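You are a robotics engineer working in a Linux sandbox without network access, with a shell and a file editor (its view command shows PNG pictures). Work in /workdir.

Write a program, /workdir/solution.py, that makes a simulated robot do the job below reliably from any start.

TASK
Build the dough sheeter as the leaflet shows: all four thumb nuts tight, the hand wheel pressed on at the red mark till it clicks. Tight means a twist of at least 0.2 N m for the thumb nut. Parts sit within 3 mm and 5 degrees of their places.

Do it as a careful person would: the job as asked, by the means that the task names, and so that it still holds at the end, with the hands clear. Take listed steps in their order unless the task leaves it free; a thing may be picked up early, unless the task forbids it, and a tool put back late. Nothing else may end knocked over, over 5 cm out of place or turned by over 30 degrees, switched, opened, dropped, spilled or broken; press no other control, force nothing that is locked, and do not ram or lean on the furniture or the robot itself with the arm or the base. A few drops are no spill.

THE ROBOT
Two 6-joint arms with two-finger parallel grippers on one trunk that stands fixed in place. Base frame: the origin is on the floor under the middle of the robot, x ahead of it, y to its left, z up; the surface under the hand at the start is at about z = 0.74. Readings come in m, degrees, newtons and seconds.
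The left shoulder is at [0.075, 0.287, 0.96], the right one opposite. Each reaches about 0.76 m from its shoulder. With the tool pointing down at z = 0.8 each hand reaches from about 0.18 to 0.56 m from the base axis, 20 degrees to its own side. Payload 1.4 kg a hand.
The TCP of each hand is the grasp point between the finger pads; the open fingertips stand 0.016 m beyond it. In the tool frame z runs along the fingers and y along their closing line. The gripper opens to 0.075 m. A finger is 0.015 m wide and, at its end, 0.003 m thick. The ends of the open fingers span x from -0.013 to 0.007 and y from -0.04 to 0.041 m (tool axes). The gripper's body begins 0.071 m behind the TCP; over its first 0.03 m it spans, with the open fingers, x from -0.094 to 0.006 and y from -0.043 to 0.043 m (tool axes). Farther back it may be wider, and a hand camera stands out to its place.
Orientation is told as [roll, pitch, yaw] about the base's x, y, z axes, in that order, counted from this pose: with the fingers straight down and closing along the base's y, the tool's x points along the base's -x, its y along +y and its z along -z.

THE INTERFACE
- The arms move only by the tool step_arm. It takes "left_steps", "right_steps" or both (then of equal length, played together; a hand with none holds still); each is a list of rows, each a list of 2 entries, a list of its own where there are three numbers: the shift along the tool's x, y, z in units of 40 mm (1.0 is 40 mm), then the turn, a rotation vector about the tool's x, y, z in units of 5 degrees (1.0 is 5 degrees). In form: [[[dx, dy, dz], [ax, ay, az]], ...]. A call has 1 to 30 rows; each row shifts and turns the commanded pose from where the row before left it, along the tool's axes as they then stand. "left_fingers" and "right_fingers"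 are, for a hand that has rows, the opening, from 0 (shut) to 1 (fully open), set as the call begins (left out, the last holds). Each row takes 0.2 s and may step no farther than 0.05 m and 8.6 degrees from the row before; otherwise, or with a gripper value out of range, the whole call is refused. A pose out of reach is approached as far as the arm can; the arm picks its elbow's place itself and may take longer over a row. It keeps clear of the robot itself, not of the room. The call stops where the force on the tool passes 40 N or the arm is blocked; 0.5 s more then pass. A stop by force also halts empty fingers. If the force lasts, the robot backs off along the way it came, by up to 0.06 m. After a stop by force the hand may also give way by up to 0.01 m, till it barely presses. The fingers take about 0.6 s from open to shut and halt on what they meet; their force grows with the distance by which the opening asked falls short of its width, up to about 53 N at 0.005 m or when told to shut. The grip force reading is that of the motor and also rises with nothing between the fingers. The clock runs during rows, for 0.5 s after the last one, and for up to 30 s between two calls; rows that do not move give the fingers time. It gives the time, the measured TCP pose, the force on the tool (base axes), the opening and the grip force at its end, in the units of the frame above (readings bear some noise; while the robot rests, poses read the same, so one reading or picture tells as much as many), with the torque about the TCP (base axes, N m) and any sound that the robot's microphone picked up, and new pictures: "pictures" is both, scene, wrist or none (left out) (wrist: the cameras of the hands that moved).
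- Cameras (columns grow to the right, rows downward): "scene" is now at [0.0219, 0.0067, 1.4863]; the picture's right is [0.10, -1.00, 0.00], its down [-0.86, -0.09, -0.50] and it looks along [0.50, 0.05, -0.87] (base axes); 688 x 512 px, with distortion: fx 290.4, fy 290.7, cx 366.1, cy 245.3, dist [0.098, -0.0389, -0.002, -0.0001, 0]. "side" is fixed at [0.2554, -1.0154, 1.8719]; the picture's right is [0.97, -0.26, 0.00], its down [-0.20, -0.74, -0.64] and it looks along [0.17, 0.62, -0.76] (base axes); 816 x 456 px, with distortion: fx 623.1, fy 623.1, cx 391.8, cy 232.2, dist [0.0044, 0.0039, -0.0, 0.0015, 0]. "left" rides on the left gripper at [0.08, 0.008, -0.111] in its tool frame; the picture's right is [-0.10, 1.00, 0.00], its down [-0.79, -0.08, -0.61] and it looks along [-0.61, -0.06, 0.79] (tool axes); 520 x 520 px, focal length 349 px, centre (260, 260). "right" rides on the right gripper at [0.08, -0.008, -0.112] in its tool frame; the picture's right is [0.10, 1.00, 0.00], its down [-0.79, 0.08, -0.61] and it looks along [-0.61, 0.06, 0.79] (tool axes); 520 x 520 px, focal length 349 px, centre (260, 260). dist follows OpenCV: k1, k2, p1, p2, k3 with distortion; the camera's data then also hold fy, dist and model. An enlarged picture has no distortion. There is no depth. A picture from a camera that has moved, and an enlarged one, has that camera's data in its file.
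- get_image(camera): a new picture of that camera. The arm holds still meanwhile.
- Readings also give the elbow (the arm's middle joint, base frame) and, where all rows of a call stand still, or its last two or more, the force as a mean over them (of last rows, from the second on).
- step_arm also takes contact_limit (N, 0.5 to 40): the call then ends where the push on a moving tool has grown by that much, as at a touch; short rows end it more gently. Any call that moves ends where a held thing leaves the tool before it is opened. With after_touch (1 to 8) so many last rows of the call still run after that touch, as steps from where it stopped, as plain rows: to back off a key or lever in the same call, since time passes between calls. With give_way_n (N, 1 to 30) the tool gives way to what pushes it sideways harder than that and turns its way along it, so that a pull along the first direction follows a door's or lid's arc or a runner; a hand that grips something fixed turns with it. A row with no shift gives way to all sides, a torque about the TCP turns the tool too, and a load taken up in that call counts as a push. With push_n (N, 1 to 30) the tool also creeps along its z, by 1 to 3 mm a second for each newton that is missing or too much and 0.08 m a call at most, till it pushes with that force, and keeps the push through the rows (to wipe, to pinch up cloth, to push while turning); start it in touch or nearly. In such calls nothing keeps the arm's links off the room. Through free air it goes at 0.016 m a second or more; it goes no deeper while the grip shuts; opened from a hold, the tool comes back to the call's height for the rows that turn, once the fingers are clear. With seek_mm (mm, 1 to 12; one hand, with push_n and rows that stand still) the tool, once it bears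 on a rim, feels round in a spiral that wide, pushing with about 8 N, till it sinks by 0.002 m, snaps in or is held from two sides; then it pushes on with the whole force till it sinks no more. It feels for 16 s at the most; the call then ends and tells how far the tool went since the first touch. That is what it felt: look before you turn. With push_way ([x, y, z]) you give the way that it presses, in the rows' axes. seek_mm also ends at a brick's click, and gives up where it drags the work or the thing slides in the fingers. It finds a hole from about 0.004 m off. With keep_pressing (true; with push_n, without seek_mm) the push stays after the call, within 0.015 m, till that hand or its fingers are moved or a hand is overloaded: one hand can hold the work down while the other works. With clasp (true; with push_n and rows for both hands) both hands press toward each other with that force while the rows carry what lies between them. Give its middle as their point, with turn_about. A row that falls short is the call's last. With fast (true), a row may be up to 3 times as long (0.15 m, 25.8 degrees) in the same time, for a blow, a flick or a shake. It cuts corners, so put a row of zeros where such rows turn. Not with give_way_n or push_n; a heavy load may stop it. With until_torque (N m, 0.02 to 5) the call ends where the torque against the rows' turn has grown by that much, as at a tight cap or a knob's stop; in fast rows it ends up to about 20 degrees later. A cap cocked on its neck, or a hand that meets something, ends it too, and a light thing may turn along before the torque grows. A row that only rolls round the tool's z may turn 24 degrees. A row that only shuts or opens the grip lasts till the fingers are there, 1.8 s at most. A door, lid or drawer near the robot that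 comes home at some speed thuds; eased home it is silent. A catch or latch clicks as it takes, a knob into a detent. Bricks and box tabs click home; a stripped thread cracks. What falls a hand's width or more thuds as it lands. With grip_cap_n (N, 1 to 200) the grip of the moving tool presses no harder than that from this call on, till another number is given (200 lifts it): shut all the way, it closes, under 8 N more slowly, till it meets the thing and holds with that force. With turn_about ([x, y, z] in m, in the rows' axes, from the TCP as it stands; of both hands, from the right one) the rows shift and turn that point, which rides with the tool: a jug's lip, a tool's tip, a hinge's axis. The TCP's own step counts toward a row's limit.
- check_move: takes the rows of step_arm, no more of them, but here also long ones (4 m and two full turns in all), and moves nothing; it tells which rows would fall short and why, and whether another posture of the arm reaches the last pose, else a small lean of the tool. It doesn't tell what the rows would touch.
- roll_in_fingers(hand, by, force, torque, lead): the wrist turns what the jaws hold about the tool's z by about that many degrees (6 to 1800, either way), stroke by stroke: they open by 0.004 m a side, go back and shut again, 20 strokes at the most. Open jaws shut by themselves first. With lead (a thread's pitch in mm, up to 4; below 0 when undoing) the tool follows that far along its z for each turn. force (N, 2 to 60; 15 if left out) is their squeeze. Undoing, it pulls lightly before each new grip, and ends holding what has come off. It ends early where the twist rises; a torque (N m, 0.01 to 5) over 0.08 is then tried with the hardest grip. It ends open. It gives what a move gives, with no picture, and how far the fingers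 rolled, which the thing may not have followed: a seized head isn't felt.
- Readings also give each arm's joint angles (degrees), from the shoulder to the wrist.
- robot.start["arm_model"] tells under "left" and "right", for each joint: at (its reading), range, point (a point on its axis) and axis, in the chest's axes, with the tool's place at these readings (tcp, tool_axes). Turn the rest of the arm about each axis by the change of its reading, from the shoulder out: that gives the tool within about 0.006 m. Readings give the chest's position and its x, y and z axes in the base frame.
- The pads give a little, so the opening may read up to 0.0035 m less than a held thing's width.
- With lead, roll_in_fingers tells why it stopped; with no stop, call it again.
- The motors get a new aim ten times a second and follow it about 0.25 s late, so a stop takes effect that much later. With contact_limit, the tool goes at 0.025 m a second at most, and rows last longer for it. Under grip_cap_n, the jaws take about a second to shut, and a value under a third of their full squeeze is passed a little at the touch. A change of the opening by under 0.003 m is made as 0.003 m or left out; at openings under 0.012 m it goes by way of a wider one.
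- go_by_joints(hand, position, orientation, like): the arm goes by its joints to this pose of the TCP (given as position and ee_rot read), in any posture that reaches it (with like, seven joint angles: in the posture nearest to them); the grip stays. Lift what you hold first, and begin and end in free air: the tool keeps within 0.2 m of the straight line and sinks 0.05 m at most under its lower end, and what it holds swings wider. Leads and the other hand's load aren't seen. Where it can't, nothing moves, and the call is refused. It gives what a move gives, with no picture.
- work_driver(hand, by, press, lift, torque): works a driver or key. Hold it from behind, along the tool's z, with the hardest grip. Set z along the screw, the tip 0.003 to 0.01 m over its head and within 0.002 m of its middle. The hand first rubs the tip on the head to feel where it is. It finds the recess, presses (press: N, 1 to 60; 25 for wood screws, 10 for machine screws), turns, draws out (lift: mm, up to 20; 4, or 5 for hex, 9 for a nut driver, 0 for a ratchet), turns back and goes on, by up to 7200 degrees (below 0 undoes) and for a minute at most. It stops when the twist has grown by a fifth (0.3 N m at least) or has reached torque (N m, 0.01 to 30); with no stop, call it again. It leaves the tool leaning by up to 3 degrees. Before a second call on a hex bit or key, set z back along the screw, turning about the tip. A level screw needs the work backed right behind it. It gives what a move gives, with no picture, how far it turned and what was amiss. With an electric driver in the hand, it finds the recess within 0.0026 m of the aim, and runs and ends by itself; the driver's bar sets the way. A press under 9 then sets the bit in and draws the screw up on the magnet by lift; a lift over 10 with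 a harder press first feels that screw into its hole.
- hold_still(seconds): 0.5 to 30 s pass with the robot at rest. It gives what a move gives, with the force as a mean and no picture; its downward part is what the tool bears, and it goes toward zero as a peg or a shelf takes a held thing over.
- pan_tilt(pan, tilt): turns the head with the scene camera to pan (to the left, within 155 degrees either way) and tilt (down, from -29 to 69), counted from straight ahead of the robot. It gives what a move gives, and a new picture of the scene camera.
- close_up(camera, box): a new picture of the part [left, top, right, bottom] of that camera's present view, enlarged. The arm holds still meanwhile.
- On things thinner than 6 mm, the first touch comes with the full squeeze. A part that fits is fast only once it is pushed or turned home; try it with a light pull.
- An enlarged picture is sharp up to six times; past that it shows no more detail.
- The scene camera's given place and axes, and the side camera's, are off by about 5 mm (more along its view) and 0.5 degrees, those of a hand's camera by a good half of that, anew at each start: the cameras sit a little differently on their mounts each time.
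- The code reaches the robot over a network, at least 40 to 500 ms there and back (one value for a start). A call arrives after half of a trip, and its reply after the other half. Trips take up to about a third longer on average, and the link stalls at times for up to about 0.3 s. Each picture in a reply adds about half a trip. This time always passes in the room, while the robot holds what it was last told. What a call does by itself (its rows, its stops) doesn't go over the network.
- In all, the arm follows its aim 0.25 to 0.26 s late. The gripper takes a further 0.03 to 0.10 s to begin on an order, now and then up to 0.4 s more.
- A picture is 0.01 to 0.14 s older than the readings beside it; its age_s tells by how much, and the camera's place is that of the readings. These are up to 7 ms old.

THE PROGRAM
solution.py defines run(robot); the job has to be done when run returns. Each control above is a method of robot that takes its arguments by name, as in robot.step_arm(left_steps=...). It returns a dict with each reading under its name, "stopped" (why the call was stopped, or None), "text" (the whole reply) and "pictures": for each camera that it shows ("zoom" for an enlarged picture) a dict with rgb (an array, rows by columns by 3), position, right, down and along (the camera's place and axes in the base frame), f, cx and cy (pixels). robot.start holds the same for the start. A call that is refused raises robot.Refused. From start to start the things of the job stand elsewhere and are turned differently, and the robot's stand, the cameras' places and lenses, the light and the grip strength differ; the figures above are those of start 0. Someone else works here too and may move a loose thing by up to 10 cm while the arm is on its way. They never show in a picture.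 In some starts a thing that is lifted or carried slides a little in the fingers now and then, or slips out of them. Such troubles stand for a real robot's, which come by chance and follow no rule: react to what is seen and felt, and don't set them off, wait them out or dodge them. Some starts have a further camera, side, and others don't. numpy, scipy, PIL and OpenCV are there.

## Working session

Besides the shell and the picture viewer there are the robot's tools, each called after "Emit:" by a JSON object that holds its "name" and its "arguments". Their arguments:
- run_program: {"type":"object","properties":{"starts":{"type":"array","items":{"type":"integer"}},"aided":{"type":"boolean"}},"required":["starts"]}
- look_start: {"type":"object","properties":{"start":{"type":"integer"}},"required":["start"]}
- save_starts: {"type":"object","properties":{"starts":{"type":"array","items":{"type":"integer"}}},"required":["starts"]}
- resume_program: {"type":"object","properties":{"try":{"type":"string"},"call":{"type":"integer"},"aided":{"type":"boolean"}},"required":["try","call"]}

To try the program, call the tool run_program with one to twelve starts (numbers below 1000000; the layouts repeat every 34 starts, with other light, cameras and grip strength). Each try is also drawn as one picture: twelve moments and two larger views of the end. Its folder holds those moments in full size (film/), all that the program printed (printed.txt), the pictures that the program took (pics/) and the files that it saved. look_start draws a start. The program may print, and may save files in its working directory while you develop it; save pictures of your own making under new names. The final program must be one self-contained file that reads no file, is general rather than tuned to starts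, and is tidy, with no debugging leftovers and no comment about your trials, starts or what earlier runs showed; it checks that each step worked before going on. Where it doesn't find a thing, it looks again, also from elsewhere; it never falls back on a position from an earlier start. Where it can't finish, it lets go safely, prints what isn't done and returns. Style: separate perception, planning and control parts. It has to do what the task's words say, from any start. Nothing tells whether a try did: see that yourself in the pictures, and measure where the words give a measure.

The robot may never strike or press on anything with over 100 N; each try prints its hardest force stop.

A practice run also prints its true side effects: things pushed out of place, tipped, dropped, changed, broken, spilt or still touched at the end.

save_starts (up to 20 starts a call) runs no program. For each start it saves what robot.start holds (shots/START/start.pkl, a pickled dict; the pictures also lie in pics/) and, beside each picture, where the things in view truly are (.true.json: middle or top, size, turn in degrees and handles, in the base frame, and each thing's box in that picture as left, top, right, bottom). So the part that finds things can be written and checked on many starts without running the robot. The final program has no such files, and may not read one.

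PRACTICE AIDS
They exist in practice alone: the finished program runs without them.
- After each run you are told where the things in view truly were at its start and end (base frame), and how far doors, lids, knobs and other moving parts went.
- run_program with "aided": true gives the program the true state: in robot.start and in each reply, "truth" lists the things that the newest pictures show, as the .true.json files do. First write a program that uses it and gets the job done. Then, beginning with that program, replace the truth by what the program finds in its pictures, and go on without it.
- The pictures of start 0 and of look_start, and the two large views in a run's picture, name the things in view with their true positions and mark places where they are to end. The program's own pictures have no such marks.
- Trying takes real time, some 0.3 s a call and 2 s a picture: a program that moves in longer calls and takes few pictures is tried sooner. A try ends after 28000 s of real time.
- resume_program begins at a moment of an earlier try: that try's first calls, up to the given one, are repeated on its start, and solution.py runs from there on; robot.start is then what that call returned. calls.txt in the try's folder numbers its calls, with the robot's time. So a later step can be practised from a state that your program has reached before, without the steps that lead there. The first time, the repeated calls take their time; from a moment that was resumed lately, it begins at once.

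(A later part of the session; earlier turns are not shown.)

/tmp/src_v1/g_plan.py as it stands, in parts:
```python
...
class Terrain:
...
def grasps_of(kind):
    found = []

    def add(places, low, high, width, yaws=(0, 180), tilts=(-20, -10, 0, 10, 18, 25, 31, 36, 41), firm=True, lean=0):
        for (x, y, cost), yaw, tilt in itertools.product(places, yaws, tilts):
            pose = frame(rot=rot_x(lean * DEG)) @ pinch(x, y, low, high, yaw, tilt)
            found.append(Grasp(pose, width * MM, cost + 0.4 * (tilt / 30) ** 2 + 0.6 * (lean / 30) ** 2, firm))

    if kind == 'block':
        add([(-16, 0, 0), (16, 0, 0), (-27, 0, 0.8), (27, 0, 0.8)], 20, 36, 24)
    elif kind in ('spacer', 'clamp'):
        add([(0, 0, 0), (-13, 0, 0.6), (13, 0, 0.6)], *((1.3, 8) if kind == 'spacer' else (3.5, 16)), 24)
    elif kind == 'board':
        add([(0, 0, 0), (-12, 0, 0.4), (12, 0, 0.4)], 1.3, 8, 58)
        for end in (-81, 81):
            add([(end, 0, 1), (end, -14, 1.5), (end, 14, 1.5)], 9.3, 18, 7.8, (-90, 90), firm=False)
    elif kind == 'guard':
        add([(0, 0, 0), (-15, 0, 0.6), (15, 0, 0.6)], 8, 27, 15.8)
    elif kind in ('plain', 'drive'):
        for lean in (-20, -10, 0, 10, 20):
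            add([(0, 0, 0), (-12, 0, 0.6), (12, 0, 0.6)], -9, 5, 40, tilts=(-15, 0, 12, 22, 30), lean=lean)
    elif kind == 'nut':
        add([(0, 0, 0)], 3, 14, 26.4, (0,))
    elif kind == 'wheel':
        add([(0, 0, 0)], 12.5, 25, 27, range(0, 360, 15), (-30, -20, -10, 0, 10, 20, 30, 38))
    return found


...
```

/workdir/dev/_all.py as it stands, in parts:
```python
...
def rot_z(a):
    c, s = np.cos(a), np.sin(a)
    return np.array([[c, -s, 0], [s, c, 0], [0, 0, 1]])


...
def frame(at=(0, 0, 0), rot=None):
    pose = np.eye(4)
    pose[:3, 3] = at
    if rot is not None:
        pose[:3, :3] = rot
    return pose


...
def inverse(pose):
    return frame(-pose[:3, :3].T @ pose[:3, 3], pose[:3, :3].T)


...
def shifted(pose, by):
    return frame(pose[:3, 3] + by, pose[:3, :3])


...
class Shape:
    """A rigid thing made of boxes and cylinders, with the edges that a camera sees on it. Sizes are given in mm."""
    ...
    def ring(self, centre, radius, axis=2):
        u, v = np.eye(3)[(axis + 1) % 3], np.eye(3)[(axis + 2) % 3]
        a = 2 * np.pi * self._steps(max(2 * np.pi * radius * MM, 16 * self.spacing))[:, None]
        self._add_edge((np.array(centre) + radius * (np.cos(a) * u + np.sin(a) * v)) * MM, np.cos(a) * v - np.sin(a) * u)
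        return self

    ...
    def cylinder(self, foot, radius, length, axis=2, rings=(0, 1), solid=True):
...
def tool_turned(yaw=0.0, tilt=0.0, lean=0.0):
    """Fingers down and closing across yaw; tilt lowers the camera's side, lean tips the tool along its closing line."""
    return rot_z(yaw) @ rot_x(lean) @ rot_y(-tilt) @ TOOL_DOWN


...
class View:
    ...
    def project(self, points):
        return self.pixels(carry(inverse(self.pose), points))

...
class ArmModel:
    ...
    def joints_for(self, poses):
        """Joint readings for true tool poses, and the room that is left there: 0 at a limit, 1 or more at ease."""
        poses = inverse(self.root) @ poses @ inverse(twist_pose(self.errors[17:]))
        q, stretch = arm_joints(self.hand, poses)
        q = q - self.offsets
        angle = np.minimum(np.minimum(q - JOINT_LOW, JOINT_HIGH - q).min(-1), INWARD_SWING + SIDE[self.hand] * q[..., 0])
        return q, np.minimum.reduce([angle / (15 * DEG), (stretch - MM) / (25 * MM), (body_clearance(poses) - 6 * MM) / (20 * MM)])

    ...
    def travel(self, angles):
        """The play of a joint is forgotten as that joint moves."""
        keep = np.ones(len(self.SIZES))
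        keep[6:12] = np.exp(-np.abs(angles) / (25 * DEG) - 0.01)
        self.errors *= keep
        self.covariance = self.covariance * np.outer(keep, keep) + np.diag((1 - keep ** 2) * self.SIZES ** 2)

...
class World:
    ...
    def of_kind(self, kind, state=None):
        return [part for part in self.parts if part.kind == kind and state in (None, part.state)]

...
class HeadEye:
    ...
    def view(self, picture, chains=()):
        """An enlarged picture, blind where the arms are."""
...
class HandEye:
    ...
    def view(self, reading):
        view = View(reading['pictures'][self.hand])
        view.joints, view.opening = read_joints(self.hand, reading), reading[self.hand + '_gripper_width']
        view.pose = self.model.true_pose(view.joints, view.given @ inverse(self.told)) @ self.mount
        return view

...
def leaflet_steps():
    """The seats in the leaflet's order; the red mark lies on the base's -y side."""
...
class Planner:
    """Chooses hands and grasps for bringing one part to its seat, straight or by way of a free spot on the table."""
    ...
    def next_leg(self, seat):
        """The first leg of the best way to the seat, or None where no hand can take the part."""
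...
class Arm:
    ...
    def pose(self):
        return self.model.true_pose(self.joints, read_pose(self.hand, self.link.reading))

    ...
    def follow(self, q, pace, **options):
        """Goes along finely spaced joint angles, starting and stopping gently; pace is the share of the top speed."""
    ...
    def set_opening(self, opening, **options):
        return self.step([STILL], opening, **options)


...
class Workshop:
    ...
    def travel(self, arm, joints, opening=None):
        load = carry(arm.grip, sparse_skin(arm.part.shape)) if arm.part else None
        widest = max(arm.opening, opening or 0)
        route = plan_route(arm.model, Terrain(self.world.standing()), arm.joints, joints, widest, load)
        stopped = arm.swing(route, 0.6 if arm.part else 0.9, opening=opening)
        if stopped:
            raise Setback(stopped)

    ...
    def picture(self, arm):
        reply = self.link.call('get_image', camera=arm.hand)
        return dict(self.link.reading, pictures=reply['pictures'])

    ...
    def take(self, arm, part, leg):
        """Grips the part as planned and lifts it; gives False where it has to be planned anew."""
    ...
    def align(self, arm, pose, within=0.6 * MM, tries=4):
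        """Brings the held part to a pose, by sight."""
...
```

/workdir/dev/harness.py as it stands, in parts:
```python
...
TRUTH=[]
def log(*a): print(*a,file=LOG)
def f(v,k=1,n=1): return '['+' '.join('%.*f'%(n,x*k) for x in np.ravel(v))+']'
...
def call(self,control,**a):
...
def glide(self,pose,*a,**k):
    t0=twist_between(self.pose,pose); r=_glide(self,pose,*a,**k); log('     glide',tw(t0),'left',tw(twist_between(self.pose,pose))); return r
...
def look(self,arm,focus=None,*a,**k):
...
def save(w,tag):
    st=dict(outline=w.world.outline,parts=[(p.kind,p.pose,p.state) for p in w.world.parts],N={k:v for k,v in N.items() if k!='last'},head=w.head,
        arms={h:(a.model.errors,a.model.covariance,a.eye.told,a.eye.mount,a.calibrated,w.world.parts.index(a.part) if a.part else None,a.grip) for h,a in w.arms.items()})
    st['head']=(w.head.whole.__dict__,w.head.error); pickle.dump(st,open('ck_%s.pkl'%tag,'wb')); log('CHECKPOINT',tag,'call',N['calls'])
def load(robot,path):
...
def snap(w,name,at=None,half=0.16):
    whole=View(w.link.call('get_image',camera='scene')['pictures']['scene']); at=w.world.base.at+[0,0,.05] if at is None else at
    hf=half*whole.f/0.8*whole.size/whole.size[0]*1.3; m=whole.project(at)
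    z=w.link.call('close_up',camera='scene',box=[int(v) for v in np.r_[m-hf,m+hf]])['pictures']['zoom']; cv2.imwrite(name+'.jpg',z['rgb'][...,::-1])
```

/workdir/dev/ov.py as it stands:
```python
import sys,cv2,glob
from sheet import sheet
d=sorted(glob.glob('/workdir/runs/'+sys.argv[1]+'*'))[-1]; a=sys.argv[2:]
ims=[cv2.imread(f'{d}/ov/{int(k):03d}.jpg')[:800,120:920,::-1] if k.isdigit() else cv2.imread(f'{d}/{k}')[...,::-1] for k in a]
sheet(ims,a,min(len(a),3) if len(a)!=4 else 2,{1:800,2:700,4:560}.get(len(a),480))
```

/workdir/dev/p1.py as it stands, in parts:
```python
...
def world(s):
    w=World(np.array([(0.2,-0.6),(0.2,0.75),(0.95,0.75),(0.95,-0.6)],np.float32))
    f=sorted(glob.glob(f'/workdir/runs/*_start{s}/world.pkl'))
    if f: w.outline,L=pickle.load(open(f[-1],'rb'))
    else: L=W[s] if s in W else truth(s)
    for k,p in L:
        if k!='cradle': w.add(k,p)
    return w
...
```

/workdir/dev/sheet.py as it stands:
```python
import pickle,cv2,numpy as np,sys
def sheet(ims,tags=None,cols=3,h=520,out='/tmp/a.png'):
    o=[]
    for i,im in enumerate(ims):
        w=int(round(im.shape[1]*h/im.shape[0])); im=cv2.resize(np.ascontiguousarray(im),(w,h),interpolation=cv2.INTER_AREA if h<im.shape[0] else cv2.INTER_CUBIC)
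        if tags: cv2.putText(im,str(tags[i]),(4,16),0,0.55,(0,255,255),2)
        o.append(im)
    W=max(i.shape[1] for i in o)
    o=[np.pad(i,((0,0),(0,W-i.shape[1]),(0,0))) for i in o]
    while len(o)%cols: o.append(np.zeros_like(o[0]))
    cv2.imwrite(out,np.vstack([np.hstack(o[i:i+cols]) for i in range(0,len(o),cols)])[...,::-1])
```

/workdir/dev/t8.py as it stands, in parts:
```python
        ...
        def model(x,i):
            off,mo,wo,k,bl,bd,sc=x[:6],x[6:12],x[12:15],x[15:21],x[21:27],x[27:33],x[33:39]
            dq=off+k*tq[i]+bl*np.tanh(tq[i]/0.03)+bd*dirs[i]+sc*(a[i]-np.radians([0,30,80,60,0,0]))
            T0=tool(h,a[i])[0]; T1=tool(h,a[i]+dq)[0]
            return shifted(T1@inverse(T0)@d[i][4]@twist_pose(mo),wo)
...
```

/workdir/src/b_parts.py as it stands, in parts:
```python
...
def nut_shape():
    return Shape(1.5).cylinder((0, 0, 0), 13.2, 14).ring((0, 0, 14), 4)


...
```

```bash
cd /workdir; cat > dev/lg.sh <<'E'
#!/bin/bash
# lg.sh RUN FROM TO : compact log between two patterns
R=$(ls -d /workdir/runs/$1* | tail -1)
awk -v a="$2" -v b="$3" '$0~a{p=1} p{print} p&&b!=""&&$0~b&&$0!~a{exit}' $R/log.txt | sed -E "s/ ray\[[^]]*\]//; s/ low: *$//; s/'//g; s/(left|right)_fingers/f/; s/  +/ /g; s/-0\.0\b/0/g; s/\b0\.0\b/0/g" | cut -c1-${4:-190}
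E
chmod +x dev/lg.sh; dev/lg.sh 014 "LOWER_ONTO left roller guard" ""; python3 dev/ov.py 014_start11 end.jpg
```

```text
LOWER_ONTO left roller guard cost0.1 drop0 final1 grasp[-2 0 25][0.17 0.00 -0.98]
 #367 615s l step n30 [391.5 191.2 934.6] [1.1 -9.2 -88.6] F [0 0 -2] T [0.01 0.00 0.01] w15.7 g55 
 #368 617s l step n4 [398.4 170.2 904.1] [1.5 -9.5 -94.0] F [-1 1 -3] T [0.02 0.01 0.01] w15.7 g55 
 look125 l ok1 tool[-0.4 0.4 0.3][0 0.1 0.1] grip0.90[0.7 0.1 -0.9][-0.4 -0.1 0] EST-TRUE[6.7 16.7 -0.6] tilt1
 #371 619s l step n1 [398.2 169.2 895.7] [1.2 -9.5 -94.4] F [1 0 -2] T [-0.01 0.01 0.02] w15.7 g54 
 glide [-0.2 -1.7 -8.8][-0.1 0.3 -0.6] left [-0.1 -0.7 -0.5][-0.1 0.1 -0.2]
 #372 620s l step n1 [398.3 169.1 895.2] [1.0 -9.9 -94.6] F [0 0 -2] T [0.03 -0.03 0.00] w15.7 g55 
 glide [-0.1 -0.7 -0.5][-0.1 0.1 -0.2] left [-0.2 -0.6 0][0.3 -0.2 0]
 #373 621s l step n1 [397.6 167.6 894.5] [1.2 -9.8 -94.8] F [1 1 -2] T [0.02 0.03 -0.01] w15.7 g55 
 glide [-0.2 -0.6 0][0.3 -0.2 0] left [0.5 0.9 0.7][0.2 0 0.2]
 #374 622s l step n1 [398.7 167.5 895.4] [1.0 -9.6 -94.8] F [-2 0 -3] T [0.00 -0.01 0.00] w15.7 g55 
 glide [0.5 0.9 0.7][0.2 0 0.2] left [-0.6 1.0 -0.2][0 -0.1 0.3]
 look126 l ok1 tool[0.2 0.2 0.1][0 0 0] grip0.89[0.1 0 -0.1][0.1 -0.1 0] EST-TRUE[6.3 16.3 -1.1]
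 #377 624s l step n1 [397.6 168.3 893.8] [1.1 -9.6 -94.5] F [2 0 -2] T [-0.03 0.01 -0.02] w15.7 g55 
 glide [-0.9 0.6 -0.3][0.1 -0.2 0.2] left [0.2 -0.1 1.3][0.1 -0.1 -0.1]
 #378 625s l step n1 [397.4 168.1 894.8] [1.1 -9.6 -94.5] F [-0 -0 -2] T [-0.01 -0.02 0.00] w15.7 g55 
 glide [0.2 -0.1 1.3][0.1 -0.1 -0.1] left [0.4 0.1 0.3][0.1 -0.1 -0.1]
 look127 l ok1 tool[-0.2 0.1 -0.1][0 0 0] grip0.88[-0.1 -0.1 0.1][0.1 0 0] EST-TRUE[6.8 16.9 0.1]
 #381 627s l step n1 [398.5 168.3 895.9] [1.7 -9.6 -94.7] F [1 -1 -2] T [-0.01 0.01 0.00] w15.7 g55 
 glide [0.6 0 0.5][0 -0.2 -0.1] left [-0.6 -0.2 -0.5][0.1 0.4 0.1]
 #382 628s l step n1 [397.9 167.5 896.0] [1.4 -9.3 -94.7] F [-1 0 -2] T [-0.01 0.00 -0.03] w15.7 g55 
 glide [-0.6 -0.2 -0.5][0.1 0.4 0.1] left [0 0.6 -0.6][-0.3 0.1 0.1]
 #383 629s l step n1 [398.2 168.6 895.9] [1.3 -9.4 -94.4] F [-1 0 -3] T [0.02 0.00 -0.03] w15.7 g55 
 glide [0 0.6 -0.6][-0.3 0.1 0.1] left [-0.3 -0.4 -0.5][-0.2 0 -0.2]
 #384 630s l step n1 [398.2 168.4 895.3] [1.2 -9.4 -94.4] F [0 0 -4] T [0.01 -0.02 -0.02] w15.7 g56 
 glide [-0.3 -0.4 -0.5][-0.2 0 -0.2] left [-0.3 -0.2 0.1][-0.2 -0.1 -0.2]
 look128 l ok1 tool[0.1 -0.4 0.2][0 0 -0.1] grip0.91[-0.5 0 0.1][0 0.1 0] EST-TRUE[7.7 16.3 -0.3]
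 #387 632s l step n5 [396.5 169.7 890.5] [1.6 -9.7 -94.3] F [-1 0 -1] T [-0.09 0.05 -0.02] w15.7 g55 {contact_limit: 15} stopped in row 5 (left hand): the force on the tool changed by as muc
 glide [-0.3 0.7 -15.1][-0.2 -0.1 0] left [1.4 -0.5 -10.3][0.1 0.3 -0.2]
 look129 l ok1 tool[-0.2 -0.3 0.1][0 0 0] grip0.90[-0.3 -0.3 0.4][0.6 0.3 -0.1] EST-TRUE[6.7 15.8 -1.3]
 #389 634s l step n1 [398.9 169.5 893.4] [1.7 -9.9 -94.7] F [-0 -1 -4] T [0.00 -0.04 0.02] w15.7 g56 
 glide [1.6 -0.1 4.5][-0.2 -0.3 -0.2] left [-0.8 0.1 1.6][0 -0.2 0.2]
 look130 l ok1 tool[-0.2 0 -0.2][0 0 0] grip0.90[0.1 0.1 -0.3][-0.1 0 0] EST-TRUE[6.9 15.6 -0.3]
 #392 636s l step n1 [399.3 169.1 894.1] [1.8 -9.9 -94.7] F [-1 -0 -4] T [0.03 0.01 -0.01] w15.7 g55 
 glide [-0.6 0 1.5][0 -0.2 0.3] left [-1.0 0.4 0.8][0 -0.1 0.2]
 #393 637s l step n1 [397.9 169.8 895.7] [1.8 -9.8 -94.4] F [-2 0 -2] T [-0.01 -0.03 -0.01] w15.7 g54 
 glide [-1.0 0.4 0.8][0 -0.1 0.2] left [0.4 -0.3 -0.8][-0.1 -0.1 -0.1]
 #394 638s l step n1 [396.9 169.3 895.4] [2.0 -10.2 -94.4] F [1 -2 -2] T [0.01 0.02 -0.02] w15.7 g55 
 glide [0.4 -0.3 -0.8][-0.1 -0.1 -0.1] left [1.4 0.2 -0.4][0.3 0.1 -0.1]
 #395 639s l step n1 [399.6 169.5 895.4] [1.8 -10.1 -94.2] F [-1 0 -3] T [0.06 -0.03 0.03] w15.7 g55 
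 glide [1.4 0.2 -0.4][0.3 0.1 -0.1] left [-1.3 0 -0.5][0.2 -0.1 -0.3]
 look131 l ok1 tool[0 0 0.1][0 0 0] grip0.90[0.4 0.1 -0.2][-0.1 0 0] EST-TRUE[6.8 16.9 -0.1] tilt1
 #398 641s l step n1 [397.6 169.3 893.6] [1.8 -9.5 -94.6] F [1 -0 -1] T [0.00 0.01 -0.01] w15.7 g55 
 glide [-1.4 -0.4 -0.7][0.2 0 -0.2] left [0.6 -0.2 1.1][-0.4 0 0.2]
 #399 642s l step n1 [397.7 169.2 894.6] [1.6 -10.0 -94.4] F [0 0 -3] T [0.01 -0.04 0.01] w15.7 g55 
 glide [0.6 -0.2 1.1][-0.4 0 0.2] left [0.4 0 0.1][0.1 -0.2 0]
 look132 l ok1 tool[0 0.1 -0.1][0 0 0] grip0.91[0 0 0.1][0.1 -0.1 0] EST-TRUE[6.9 15.8 -0.1]
 #402 645s l step n5 [398.3 168.6 881.6] [1.9 -9.7 -94.6] F [1 0 -3] T [0.03 0.02 -0.01] w15.7 g55 {contact_limit: 15} 
 glide [0.4 -0.2 -14.7][0.1 -0.3 0] left [-0.3 0.4 -1.7][-0.1 0.1 0.1]
 look133 l ok1 tool[0.1 0.4 -0.1][0.1 0 0.1] grip0.92[-0.5 -0.1 0.5][0.2 0.1 0] EST-TRUE[6.6 15.1 -1.6]
 #404 647s l step n4 [397.9 169.8 871.7] [2.3 -9.9 -94.6] F [0 0 -0] T [0.17 0.05 -0.01] w15.7 g55 {contact_limit: 15} 
 glide [-0.3 0.5 -10.2][-0.3 -0.1 0.1] left [0 -0.6 -0.3][-0.1 0.2 0]
 look134 l ok1 tool[0 -0.1 0.2][0 0 0] grip0.89[-0.1 0 0.1][0 0 0] EST-TRUE[6.4 16.0 -1.4] tilt1
 #406 649s l step n1 [398.6 169.2 871.9] [2.2 -9.9 -94.6] F [-1 1 -0] T [0.01 0.06 0.00] w24.7 g0 {f: 0.323} 
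 #407 651s l step n7 [399.2 169.7 920.7] [2.2 -9.9 -94.5] F [-0 -0 -0] T [0.02 -0.05 -0.01] w24.7 g0 
 glide [0 0 50.0][0 0 0] left [-0.5 -0.3 1.3][0 0 -0.1]
 look135 l ok1 tool[-0.3 -0.1 0.1][0 0.1 -0.1] EST-TRUE[6.4 16.0 -0.4]
CHECKPOINT 13 call 408
```

View /tmp/a.png

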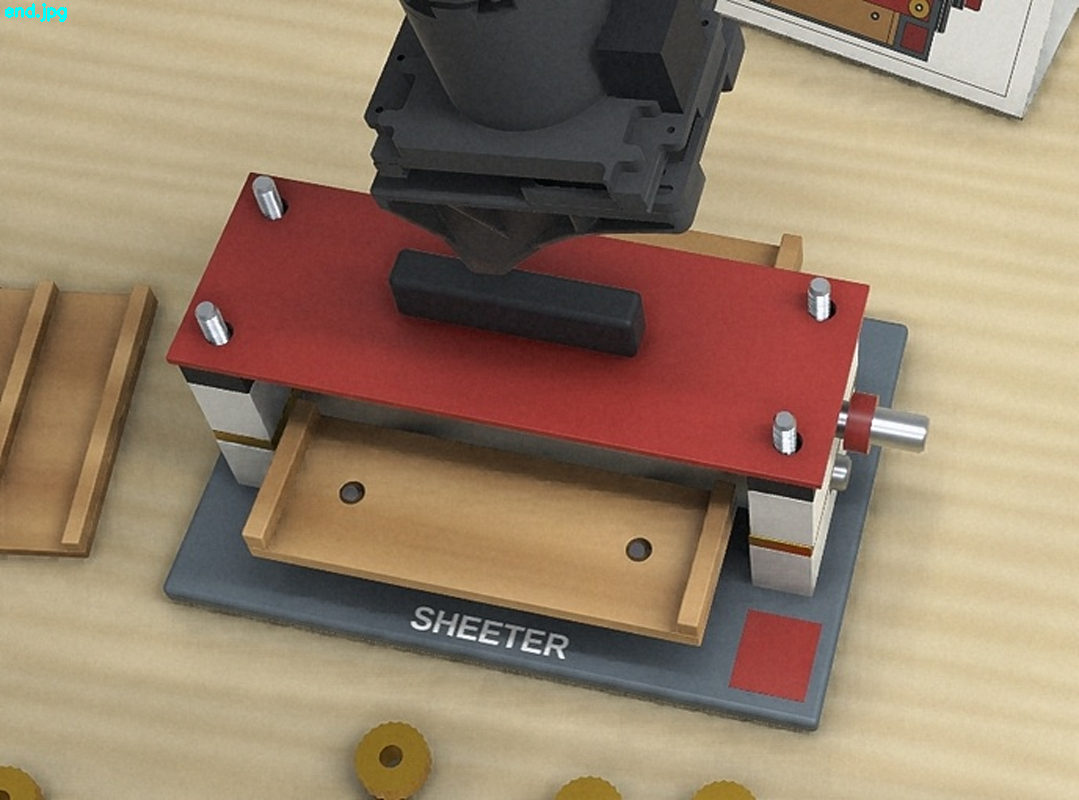

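```bash
cd /workdir; tail -3 runs/014_start11/calls.txt | cut -c1-150; head -3 runs/014_start11/calls.txt | cut -c1-150; cat > solution.py <<'E'
import sys
sys.path.insert(0,'/workdir/dev')
from harness import *
def run(robot):
    w=load(robot,'/workdir/runs/014_start11/ck_13.pkl')
    st=leaflet_steps()[14+2]   # near stud on the left side
    legs=[(Planner(w.world,w.models,p).next_leg(st),p) for p in w.world.of_kind('nut','loose')]
    leg,part=min(legs,key=lambda l:l[0].cost); arm=w.use(leg.hand)
    w.take(arm,part,leg)
    goal=leg.goal
    w.travel(arm,arm.model.joints_for(shifted(goal,st.entry)@inverse(arm.grip))[0])
    w.align(arm,shifted(goal,20*MM*UP))
    save(w,'n0')
    for h in (17,15,13,11,9):
        arm.glide(shifted(goal,h*MM*UP)@inverse(arm.grip),0.1)
        w.look(arm); log('height',f((arm.pose@arm.grip)[:3,3]-goal[:3,3],1e3),[t for t in TRUTH if t['name']=='thumb nut' and t['centre'][2]>0.8])
    save(w,'n1')
    z=robot.close_up(camera=arm.hand,box=[170,170,350,350])['pictures']['zoom']; cv2.imwrite('z.jpg',z['rgb'][...,::-1])
E
```

```text
408 651.3 s get_image
409 651.8 s get_image
410 652.1 s close_up
1 4.5 s step_arm
2 9.0 s step_arm
3 10.3 s pan_tilt
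```

Emit:
{"name": "resume_program", "arguments": {"try": "014_start11", "call": 408, "aided": true}}

```text
start 11: the program ran to its end; ended at 683 s after 30 calls; force stops 0; side effects: sh nut0 is still touched; picture: runs/015_start11/film.png
truly, at the start (base frame, m): sheeter base middle [0.398, 0.169, 0.804], turned -94.0 degrees; bearing block middle [0.357, -0.041, 0.758], turned -142.0 degrees; bearing block middle [0.273, -0.241, 0.758], turned -122.0 degrees; bearing block middle [0.333, -0.136, 0.758], turned -79.0 degrees; bearing block middle [0.275, -0.335, 0.758], turned 142.0 degrees; gap spacer middle [0.382, -0.228, 0.744], turned 96.0 degrees; clamp bar middle [0.528, -0.347, 0.748], turned 144.0 degrees; dough board middle [0.55, 0.235, 0.749], turned -90.0 degrees; gap spacer middle [0.434, -0.112, 0.744], turned -92.0 degrees; clamp bar middle [0.396, -0.338, 0.748], turned -21.0 degrees; dough board middle [0.55, 0.025, 0.749], turned -90.0 degrees; plain roller middle [0.383, 0.447, 0.766], turned -85.0 degrees; drive roller middle [0.404, 0.371, 0.766], turned -85.0 degrees; roller guard middle [0.451, 0.597, 0.754], turned -150.0 degrees; thumb nut middle [0.229, 0.336, 0.747], turned 165.0 degrees; thumb nut middle [0.265, 0.2, 0.747], turned -74.0 degrees
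truly, at the end (base frame, m): sheeter base middle [0.398, 0.169, 0.804], turned -94.0 degrees; bearing block middle [0.405, 0.274, 0.77], turned -95.0 degrees; bearing block middle [0.406, 0.274, 0.814], turned -94.0 degrees; bearing block middle [0.39, 0.065, 0.77], turned -94.0 degrees; bearing block middle [0.39, 0.064, 0.814], turned 86.0 degrees; gap spacer middle [0.39, 0.064, 0.792], turned 85.0 degrees; clamp bar middle [0.39, 0.064, 0.84], turned 86.0 degrees; dough board middle [0.454, 0.164, 0.801], turned 86.0 degrees; gap spacer middle [0.406, 0.273, 0.792], turned -94.0 degrees; clamp bar middle [0.406, 0.274, 0.84], turned -94.0 degrees; dough board middle [0.342, 0.173, 0.801], turned -94.0 degrees; plain roller middle [0.398, 0.168, 0.78], turned 176.0 degrees; drive roller middle [0.396, 0.153, 0.824], turned 176.0 degrees; roller guard middle [0.398, 0.168, 0.862], turned 86.0 degrees; thumb nut middle [0.374, 0.278, 0.876], turned 161.0 degrees; thumb nut middle [0.265, 0.2, 0.747], turned -74.0 degrees
```

```bash
cd /workdir; dev/lg.sh 015 "TAKE" "" 260; python3 dev/ov.py 015_start11 138 145 z.jpg
```

```text
TAKE left nut[234 350 740] cost1.7 drop0 final1 grasp[-0 0 19][0.00 0.00 -1.00]
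 #409 655s l step n14 [230.1 336.5 829.7] [1.1 -1.1 -30.9] F [0 -0 1] T [0.00 0.03 -0.02] w40.7 g0 {f: 0.539} 
 look136 l ok1 tool[1.0 -0.2 0.4][-0.1 -0.2 0] focus0.80[-0.2 -0.1 0][0 0 0] EST-TRUE[4.9 13.5 0]
 #411 658s l step n7 [227.9 338.3 775.0] [1.3 -0.2 -30.0] F [0 -0 2] T [-0.01 0.03 0.02] w40.7 g0 
 glide [-2.3 0.9 -54.5][0.5 0.7 0.5] left [-0.1 -1.0 0.1][-0.1 0 -0.4]
 look137 l ok1 tool[0.4 0 0.2][0 -0.1 0] focus0.75[0 0 0][0 0 0] EST-TRUE[4.9 13.6 0] low: bas0.43
 #413 660s l step n5 [226.4 337.2 759.2] [1.2 -0.1 -30.2] F [-0 0 0] T [-0.01 0.02 -0.01] w40.7 g0 
 glide [-0.5 -1.0 -16.0][-0.2 0.1 -0.4] left [1.0 0.1 -0.2][-0.1 -0.1 -0.2]
 #414 661s l step n1 [227.4 337.5 758.4] [1.2 -0.1 -30.5] F [-0 1 1] T [-0.01 0.03 0.03] w40.7 g0 
 glide [1.0 0.1 -0.2][-0.1 -0.1 -0.2] left [0 -0.3 0.6][-0.1 -0.1 0.1]
 #415 662s l step n1 [227.2 337.6 758.5] [1.2 -0.1 -30.5] F [0 1 1] T [0.00 -0.01 0.00] w25.2 g55 {f: 0} 
 #416 664s l step n7 [227.7 337.7 807.8] [1.2 -0.1 -30.4] F [-0 -0 -2] T [0.01 -0.04 0.04] w25.2 g55 
 glide [0 0 50.0][0 0 0] left [0 0 0.9][0 -0.1 -0.1]
 look138 l ok1 tool[0.3 0.1 0.1][0 -0.1 -0.1] grip0.68[0 -0.2 0.1][-0.3 1.3 0] EST-TRUE[5.5 13.6 0]
 #418 668s l step n11 [376.0 276.6 896.9] [0.7 -1.7 -34.5] F [-1 -0 -0] T [0.01 0.00 0.01] w25.2 g55 
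 look139 l ok1 tool[0.2 0.2 -0.2][0 0 0] grip0.68[-0.1 0 0][-0.3 -0.3 0] EST-TRUE[5.5 14.3 -0.5] tilt1
 #420 669s l step n1 [377.7 275.9 890.5] [0.5 -1.4 -34.3] F [1 -0 -0] T [0.01 0.02 0.05] w25.2 g55 
 glide [1.0 -0.7 -6.5][0.1 0.3 0.2] left [-0.7 -0.1 -0.1][0.1 0 0]
 #421 670s l step n1 [377.2 276.1 890.0] [0.5 -1.3 -34.2] F [1 -0 -0] T [-0.03 -0.01 0.01] w25.2 g55 
 glide [-0.7 -0.1 -0.1][0.1 0 0] left [-0.2 -0.3 0.4][0 -0.1 -0.1]
 look140 l ok1 tool[0 0.2 -0.1][0 0 0] grip0.70[-4.5 -0.2 4.8][0.1 -4.7 0] EST-TRUE[8.9 12.6 -5.3] tilt1
 #423 672s l step n5 [375.5 276.0 894.8] [0.7 2.9 -34.4] F [-2 -1 -0] T [-0.02 -0.02 0.00] w25.2 g55 
 glide [-2.3 1.2 5.6][2.8 3.7 -0.1] left [-0.6 1.3 0.6][0.3 0.3 0.1]
 #424 673s l step n1 [375.1 277.1 895.7] [0.7 3.3 -34.1] F [-0 0 -1] T [-0.03 0.01 -0.03] w25.2 g55 
 glide [-0.6 1.3 0.6][0.3 0.3 0.1] left [-0.2 0.2 -0.4][0 0 -0.2]
 look141 l ok1 tool[1.1 -0.6 0.1][-0.1 -0.3 -0.1] grip0.78[-0.1 0 0.1][0 -0.1 0] EST-TRUE[8.8 12.8 -5.6] tilt4
 #426 675s l step n1 [373.4 277.9 895.1] [0.6 3.7 -34.1] F [-0 0 -0] T [-0.06 0.03 0.02] w25.2 g55 
 glide [-1.2 0.8 -0.4][0.2 0.3 -0.1] left [0.5 0 0.2][0 -0.1 -0.1]
 look142 l ok1 tool[-0.1 -0.1 -0.1][0 0 0] grip0.82[0 0 0.1][0 0 0] EST-TRUE[8.9 12.4 -5.4] tilt4
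CHECKPOINT n0 call 427
 #428 676s l step n1 [373.7 278.7 893.1] [0.9 3.9 -34.4] F [0 -0 -0] T [0.00 -0.02 0.00] w25.2 g54 
 glide [0.6 0.2 -2.6][0.1 -0.1 -0.1] left [0.3 -0.7 -0.6][-0.3 -0.1 0.2]
 look143 l ok1 tool[0 0 0][0 0 0] grip0.83[-0.1 0 0.1][0 -0.1 0] EST-TRUE[9.2 12.3 -6.5] tilt4
height [-0.2 0.7 17.5] [{name: thumb nut, centre: [0.374, 0.279, 0.883], size: [0.027, 0.027, 0.015], yaw: 161.0, tilt: 4, foot_top_z: [0.874, 0.891]}]
 #430 678s l step n1 [373.8 278.3 890.6] [0.8 3.8 -34.3] F [1 0 0] T [-0.04 0.03 0.01] w25.2 g55 
 glide [0.2 -0.6 -2.5][-0.2 0 0.2] left [0.2 -0.2 0][-0.1 0 0.1]
 look144 l ok1 tool[0 0.1 0][0 0 0] grip0.84[-0.1 0 0.1][0 -0.1 0] EST-TRUE[9.4 11.9 -6.1] tilt4
height [-0.1 0.3 14.9] [{name: thumb nut, centre: [0.374, 0.279, 0.88], size: [0.027, 0.027, 0.015], yaw: 161.0, tilt: 4, foot_top_z: [0.872, 0.889]}]
 #432 679s l step n1 [373.8 278.4 889.2] [0.8 3.8 -34.3] F [1 0 -0] T [-0.02 0.02 0.02] w25.2 g55 
 glide [0.1 -0.3 -1.9][0 0.1 0.1] left [0.1 -0.4 -0.5][0 0.1 0.1]
 look145 l ok1 tool[0 0 0][0 0 0] grip0.84[-0.1 0 0.1][0 -0.1 0] EST-TRUE[9.4 12.0 -6.6] tilt4
height [0 0.3 13.4] [{name: thumb nut, centre: [0.374, 0.279, 0.879], size: [0.027, 0.027, 0.015], yaw: 161.0, tilt: 4, foot_top_z: [0.87, 0.887]}]
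 #434 681s l step n1 [373.8 277.6 886.4] [0.5 4.1 -34.1] F [-0 -0 2] T [-0.02 -0.05 -0.01] w25.2 g56 
 glide [0.1 -0.4 -2.4][0.1 0.2 0.1] left [0.1 0.4 0.4][0.2 -0.2 -0.2]
 look146 l ok1 tool[-0.1 0 0][0 0 0] grip0.84[-0.1 0 0.1][0 -0.1 0] EST-TRUE[9.3 12.2 -6.5] tilt4
height [-0.1 -0.5 10.5] [{name: thumb nut, centre: [0.374, 0.278, 0.876], size: [0.027, 0.027, 0.015], yaw: 161.0, tilt: 4, foot_top_z: [0.867, 0.885]}]
 #436 682s l step n1 [373.9 277.6 886.1] [0.9 4.3 -34.2] F [-1 -0 4] T [-0.03 -0.03 -0.04] w25.2 g55 
 glide [0.1 0.4 -1.5][0.2 -0.1 -0.1] left [0 0.4 -1.2][-0.2 -0.1 0]
 look147 l ok1 tool[0 0.1 0][0 0 0] grip0.85[-0.1 0 0.1][0 -0.1 0] EST-TRUE[9.4 12.3 -6.9] tilt4
height [0 -0.2 10.1] [{name: thumb nut, centre: [0.374, 0.278, 0.876], size: [0.027, 0.027, 0.015], yaw: 161.0, tilt: 4, foot_top_z: [0.867, 0.885]}]
CHECKPOINT n1 call 437
```

View /tmp/a.png

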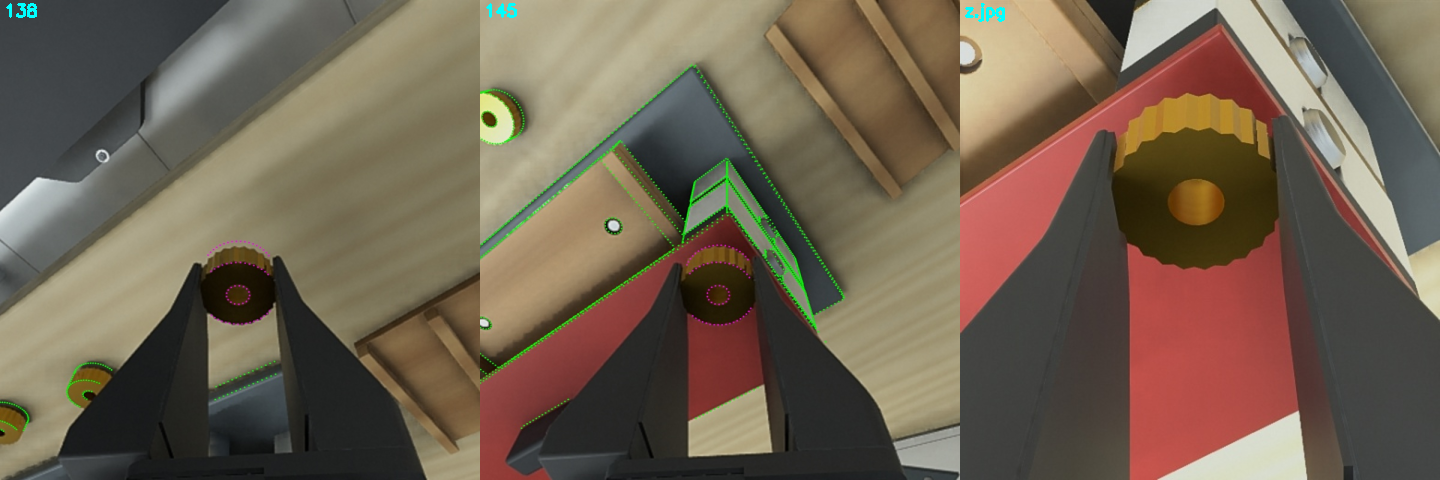

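```bash
cd /workdir; cat > solution.py <<'E'
import sys
sys.path.insert(0,'/workdir/dev')
from harness import *
def spy(w,hand,target,name,half=45):
    a=w.arms[hand]; r=w.picture(a); v=a.eye.view(r); m=v.project(target)
    z=w.link.call('close_up',camera=hand,box=[int(x) for x in np.r_[m-half,m+half]])['pictures']['zoom']; cv2.imwrite(name+'.jpg',z['rgb'][...,::-1]); log(name,z['f'],z['rgb'].shape,np.linalg.norm(v.pose[:3,3]-target),v.pose[:3,3]-target)
def run(robot):
    w=load(robot,'/workdir/runs/015_start11/ck_n1.pkl')
    L,R=w.arms['left'],w.arms['right']
    c=(L.pose@L.grip)[:3,3]+[0,0,0.012]
    pose=frame((0.33,0.02,0.875),tool_turned(75*DEG,50*DEG))
    q,room=R.model.joints_for(pose); log(q/DEG,room)
    w.travel(R,q,FULL_OPENING)
    spy(w,'right',c,'a')
    snap(w,'b',np.array([0.27,0.2,0.745]),0.03)
    save(w,'n2')
E
```

```text
(no output)
```

Emit:
{"name": "resume_program", "arguments": {"try": "015_start11", "call": 437, "aided": true}}

```text
start 11: the program ran to its end; ended at 691 s after 5 calls; force stops 0; side effects: sh nut0 is still touched; picture: runs/016_start11/film.png
truly, at the start (base frame, m): sheeter base middle [0.398, 0.169, 0.804], turned -94.0 degrees; bearing block middle [0.357, -0.041, 0.758], turned -142.0 degrees; bearing block middle [0.273, -0.241, 0.758], turned -122.0 degrees; bearing block middle [0.333, -0.136, 0.758], turned -79.0 degrees; bearing block middle [0.275, -0.335, 0.758], turned 142.0 degrees; gap spacer middle [0.382, -0.228, 0.744], turned 96.0 degrees; clamp bar middle [0.528, -0.347, 0.748], turned 144.0 degrees; dough board middle [0.55, 0.235, 0.749], turned -90.0 degrees; gap spacer middle [0.434, -0.112, 0.744], turned -92.0 degrees; clamp bar middle [0.396, -0.338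, 0.748], turned -21.0 degrees; dough board middle [0.55, 0.025, 0.749], turned -90.0 degrees; plain roller middle [0.383, 0.447, 0.766], turned -85.0 degrees; drive roller middle [0.404, 0.371, 0.766], turned -85.0 degrees; roller guard middle [0.451, 0.597, 0.754], turned -150.0 degrees; thumb nut middle [0.229, 0.336, 0.747], turned 165.0 degrees; thumb nut middle [0.265, 0.2, 0.747], turned -74.0 degrees
truly, at the end (base frame, m): sheeter base middle [0.398, 0.169, 0.804], turned -94.0 degrees; bearing block middle [0.405, 0.274, 0.77], turned -95.0 degrees; bearing block middle [0.406, 0.274, 0.814], turned -94.0 degrees; bearing block middle [0.39, 0.065, 0.77], turned -94.0 degrees; bearing block middle [0.39, 0.064, 0.814], turned 86.0 degrees; gap spacer middle [0.39, 0.064, 0.792], turned 85.0 degrees; clamp bar middle [0.39, 0.064, 0.84], turned 86.0 degrees; dough board middle [0.454, 0.164, 0.801], turned 86.0 degrees; gap spacer middle [0.406, 0.273, 0.792], turned -94.0 degrees; clamp bar middle [0.406, 0.274, 0.84], turned -94.0 degrees; dough board middle [0.342, 0.173, 0.801], turned -94.0 degrees; plain roller middle [0.398, 0.168, 0.78], turned 176.0 degrees; drive roller middle [0.396, 0.153, 0.824], turned 176.0 degrees; roller guard middle [0.398, 0.168, 0.862], turned 86.0 degrees; thumb nut middle [0.374, 0.278, 0.876], turned 161.0 degrees; thumb nut middle [0.265, 0.2, 0.747], turned -74.0 degrees
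```

```bash
cd /workdir; cat runs/016_start11/log.txt | cut -c1-200; python3 dev/ov.py 016_start11 a.jpg b.jpg
```

```text
[ 43.0508   9.1541 132.213   -8.636  -23.1633 -25.452 ] 1.663282475831581
  #438 689s r step n30 [324.1 12.0 877.9] [-6.5 -50.7 81.6] F [0 -1 -0] T [0.00 0.02 -0.01] w74.9 g0 {'right_fingers': 1.0}  
a 2014.2 (520, 520, 3) 0.42031499453524473 [-0.0836 -0.4117  0.0121]
CHECKPOINT n2 call 442
```

View /tmp/a.png

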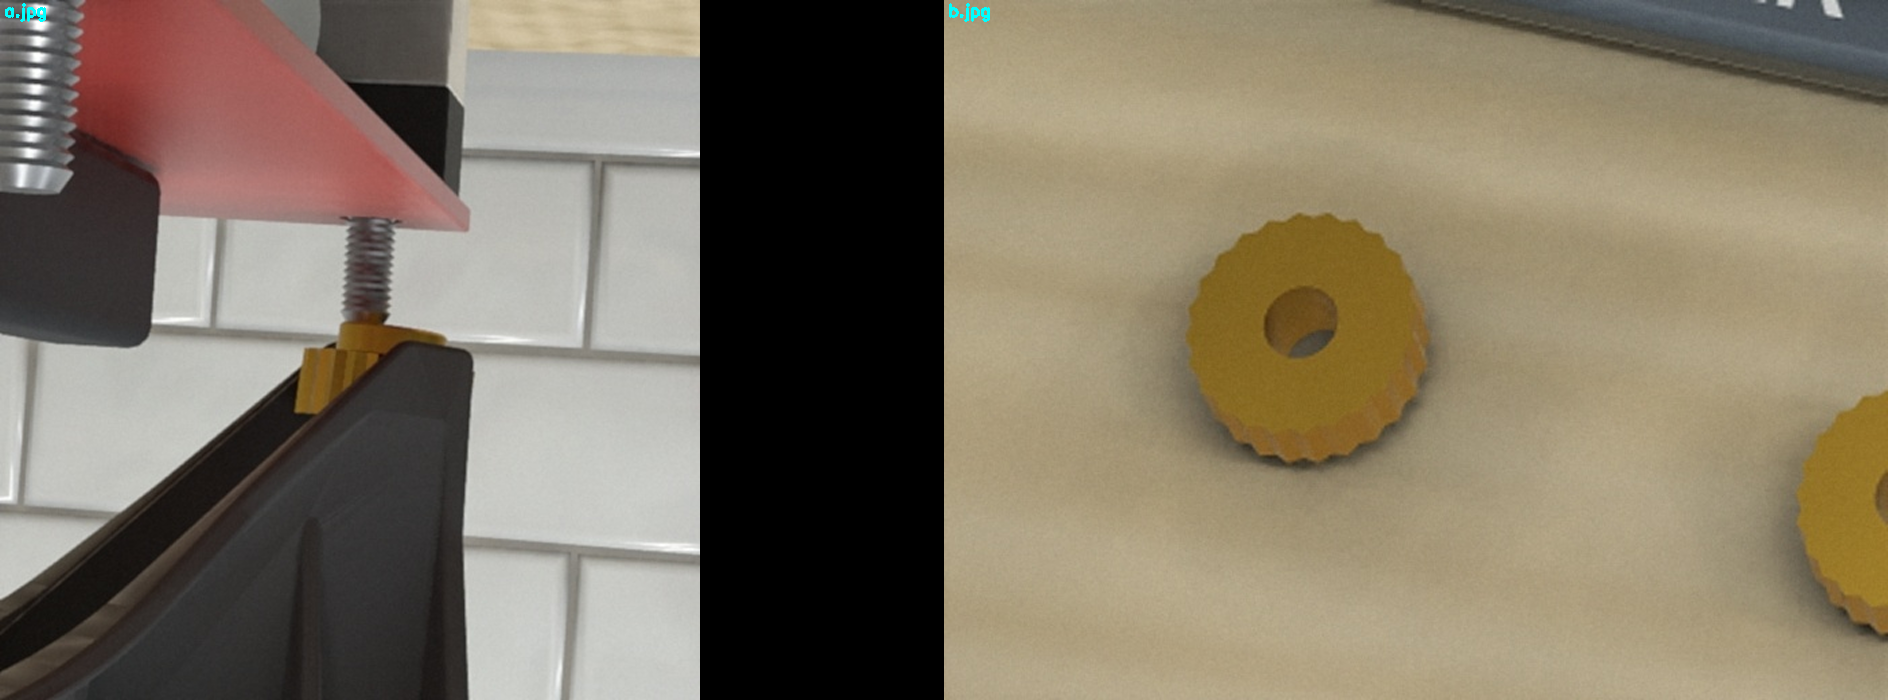

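```bash
cd /workdir; python3 - <<'E'
p='src/b_parts.py'; s=open(p).read()
s=s.replace("Shape(1.5).cylinder((0, 0, 0), 13.2, 14).ring((0, 0, 14), 4)","Shape(1.5).cylinder((0, 0, 4), 13.1, 10).cylinder((0, 0, 0), 8.3, 4, rings=(0,)).ring((0, 0, 14), 4)")
open(p,'w').write(s)
p='src/g_plan.py'; s=open(p).read()
s=s.replace("add([(0, 0, 0)], 3, 14, 26.4, (0,))","add([(0, 0, 0)], 3.5, 14, 26.4, (0,))")
open(p,'w').write(s)
E
cat > solution.py <<'E'
import sys
sys.path.insert(0,'/workdir/dev')
from harness import *
def nut(w,arm):
    w.picture(arm); log('NUT',[(t['centre'],t['yaw'],t['tilt']) for t in TRUTH if t['name']=='thumb nut' and t['centre'][2]>0.8])
def stroke(arm,centre,angle,dz,n=None,**k):
    p=arm.pose; P=np.array([frame(centre+dz*t*UP,rot_z(angle*t))@frame(-centre)@p for t in np.linspace(0,1,13)])
    return arm.follow(arm.model.joints_for(P)[0],0.9,**k)
def run(robot):
    w=load(robot,'/workdir/runs/014_start11/ck_13.pkl')
    st=leaflet_steps()[14+2]   # near stud on the left side
    legs=[(Planner(w.world,w.models,p).next_leg(st),p) for p in w.world.of_kind('nut','loose')]
    leg,part=min(legs,key=lambda l:l[0].cost); arm=w.use(leg.hand)
    w.take(arm,part,leg)
    goal=leg.goal
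    w.travel(arm,arm.model.joints_for(shifted(goal,st.entry)@inverse(arm.grip))[0])
    w.align(arm,shifted(goal,20*MM*UP))
    save(w,'n0')
    for h in (17,15,13.5,12):
        arm.glide(shifted(goal,h*MM*UP)@inverse(arm.grip),0.1)
        w.look(arm); log('height',f((arm.pose@arm.grip)[:3,3]-goal[:3,3],1e3)); nut(w,arm)
    save(w,'n1')
    for k in range(3):
        stroke(arm,goal[:3,3],-30*DEG,0); nut(w,arm)
    arm.set_opening(0.034); nut(w,arm)
    save(w,'n2')
    for k in range(4):
        stroke(arm,goal[:3,3],90*DEG,0); arm.set_opening(0); stroke(arm,goal[:3,3],-90*DEG,-0.3*MM); arm.set_opening(0.034); nut(w,arm)
    save(w,'n3')
E
```

```text
(no output)
```

Emit:
{"name": "resume_program", "arguments": {"try": "014_start11", "call": 408, "aided": true}}

```text
start 11: the program ran to its end; ended at 730 s after 54 calls; force stops 0; side effects: none; picture: runs/017_start11/film.png
truly, at the start (base frame, m): sheeter base middle [0.398, 0.169, 0.804], turned -94.0 degrees; bearing block middle [0.357, -0.041, 0.758], turned -142.0 degrees; bearing block middle [0.273, -0.241, 0.758], turned -122.0 degrees; bearing block middle [0.333, -0.136, 0.758], turned -79.0 degrees; bearing block middle [0.275, -0.335, 0.758], turned 142.0 degrees; gap spacer middle [0.382, -0.228, 0.744], turned 96.0 degrees; clamp bar middle [0.528, -0.347, 0.748], turned 144.0 degrees; dough board middle [0.55, 0.235, 0.749], turned -90.0 degrees; gap spacer middle [0.434, -0.112, 0.744], turned -92.0 degrees; clamp bar middle [0.396, -0.338, 0.748], turned -21.0 degrees; dough board middle [0.55, 0.025, 0.749], turned -90.0 degrees; plain roller middle [0.383, 0.447, 0.766], turned -85.0 degrees; drive roller middle [0.404, 0.371, 0.766], turned -85.0 degrees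; roller guard middle [0.451, 0.597, 0.754], turned -150.0 degrees; thumb nut middle [0.229, 0.336, 0.747], turned 165.0 degrees; thumb nut middle [0.265, 0.2, 0.747], turned -74.0 degrees
truly, at the end (base frame, m): sheeter base middle [0.398, 0.169, 0.804], turned -94.0 degrees; bearing block middle [0.405, 0.274, 0.77], turned -95.0 degrees; bearing block middle [0.406, 0.274, 0.814], turned -94.0 degrees; bearing block middle [0.39, 0.065, 0.77], turned -94.0 degrees; bearing block middle [0.39, 0.064, 0.814], turned 86.0 degrees; gap spacer middle [0.39, 0.064, 0.792], turned 85.0 degrees; clamp bar middle [0.39, 0.064, 0.84], turned 86.0 degrees; dough board middle [0.454, 0.164, 0.801], turned 86.0 degrees; gap spacer middle [0.406, 0.273, 0.792], turned -94.0 degrees; clamp bar middle [0.406, 0.274, 0.84], turned -94.0 degrees; dough board middle [0.342, 0.173, 0.801], turned -94.0 degrees; plain roller middle [0.398, 0.168, 0.78], turned 176.0 degrees; drive roller middle [0.396, 0.153, 0.824], turned 176.0 degrees; roller guard middle [0.398, 0.168, 0.862], turned 86.0 degrees; thumb nut middle [0.378, 0.276, 0.866], turned 73.0 degrees; thumb nut middle [0.265, 0.2, 0.747], turned -74.0 degrees
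```

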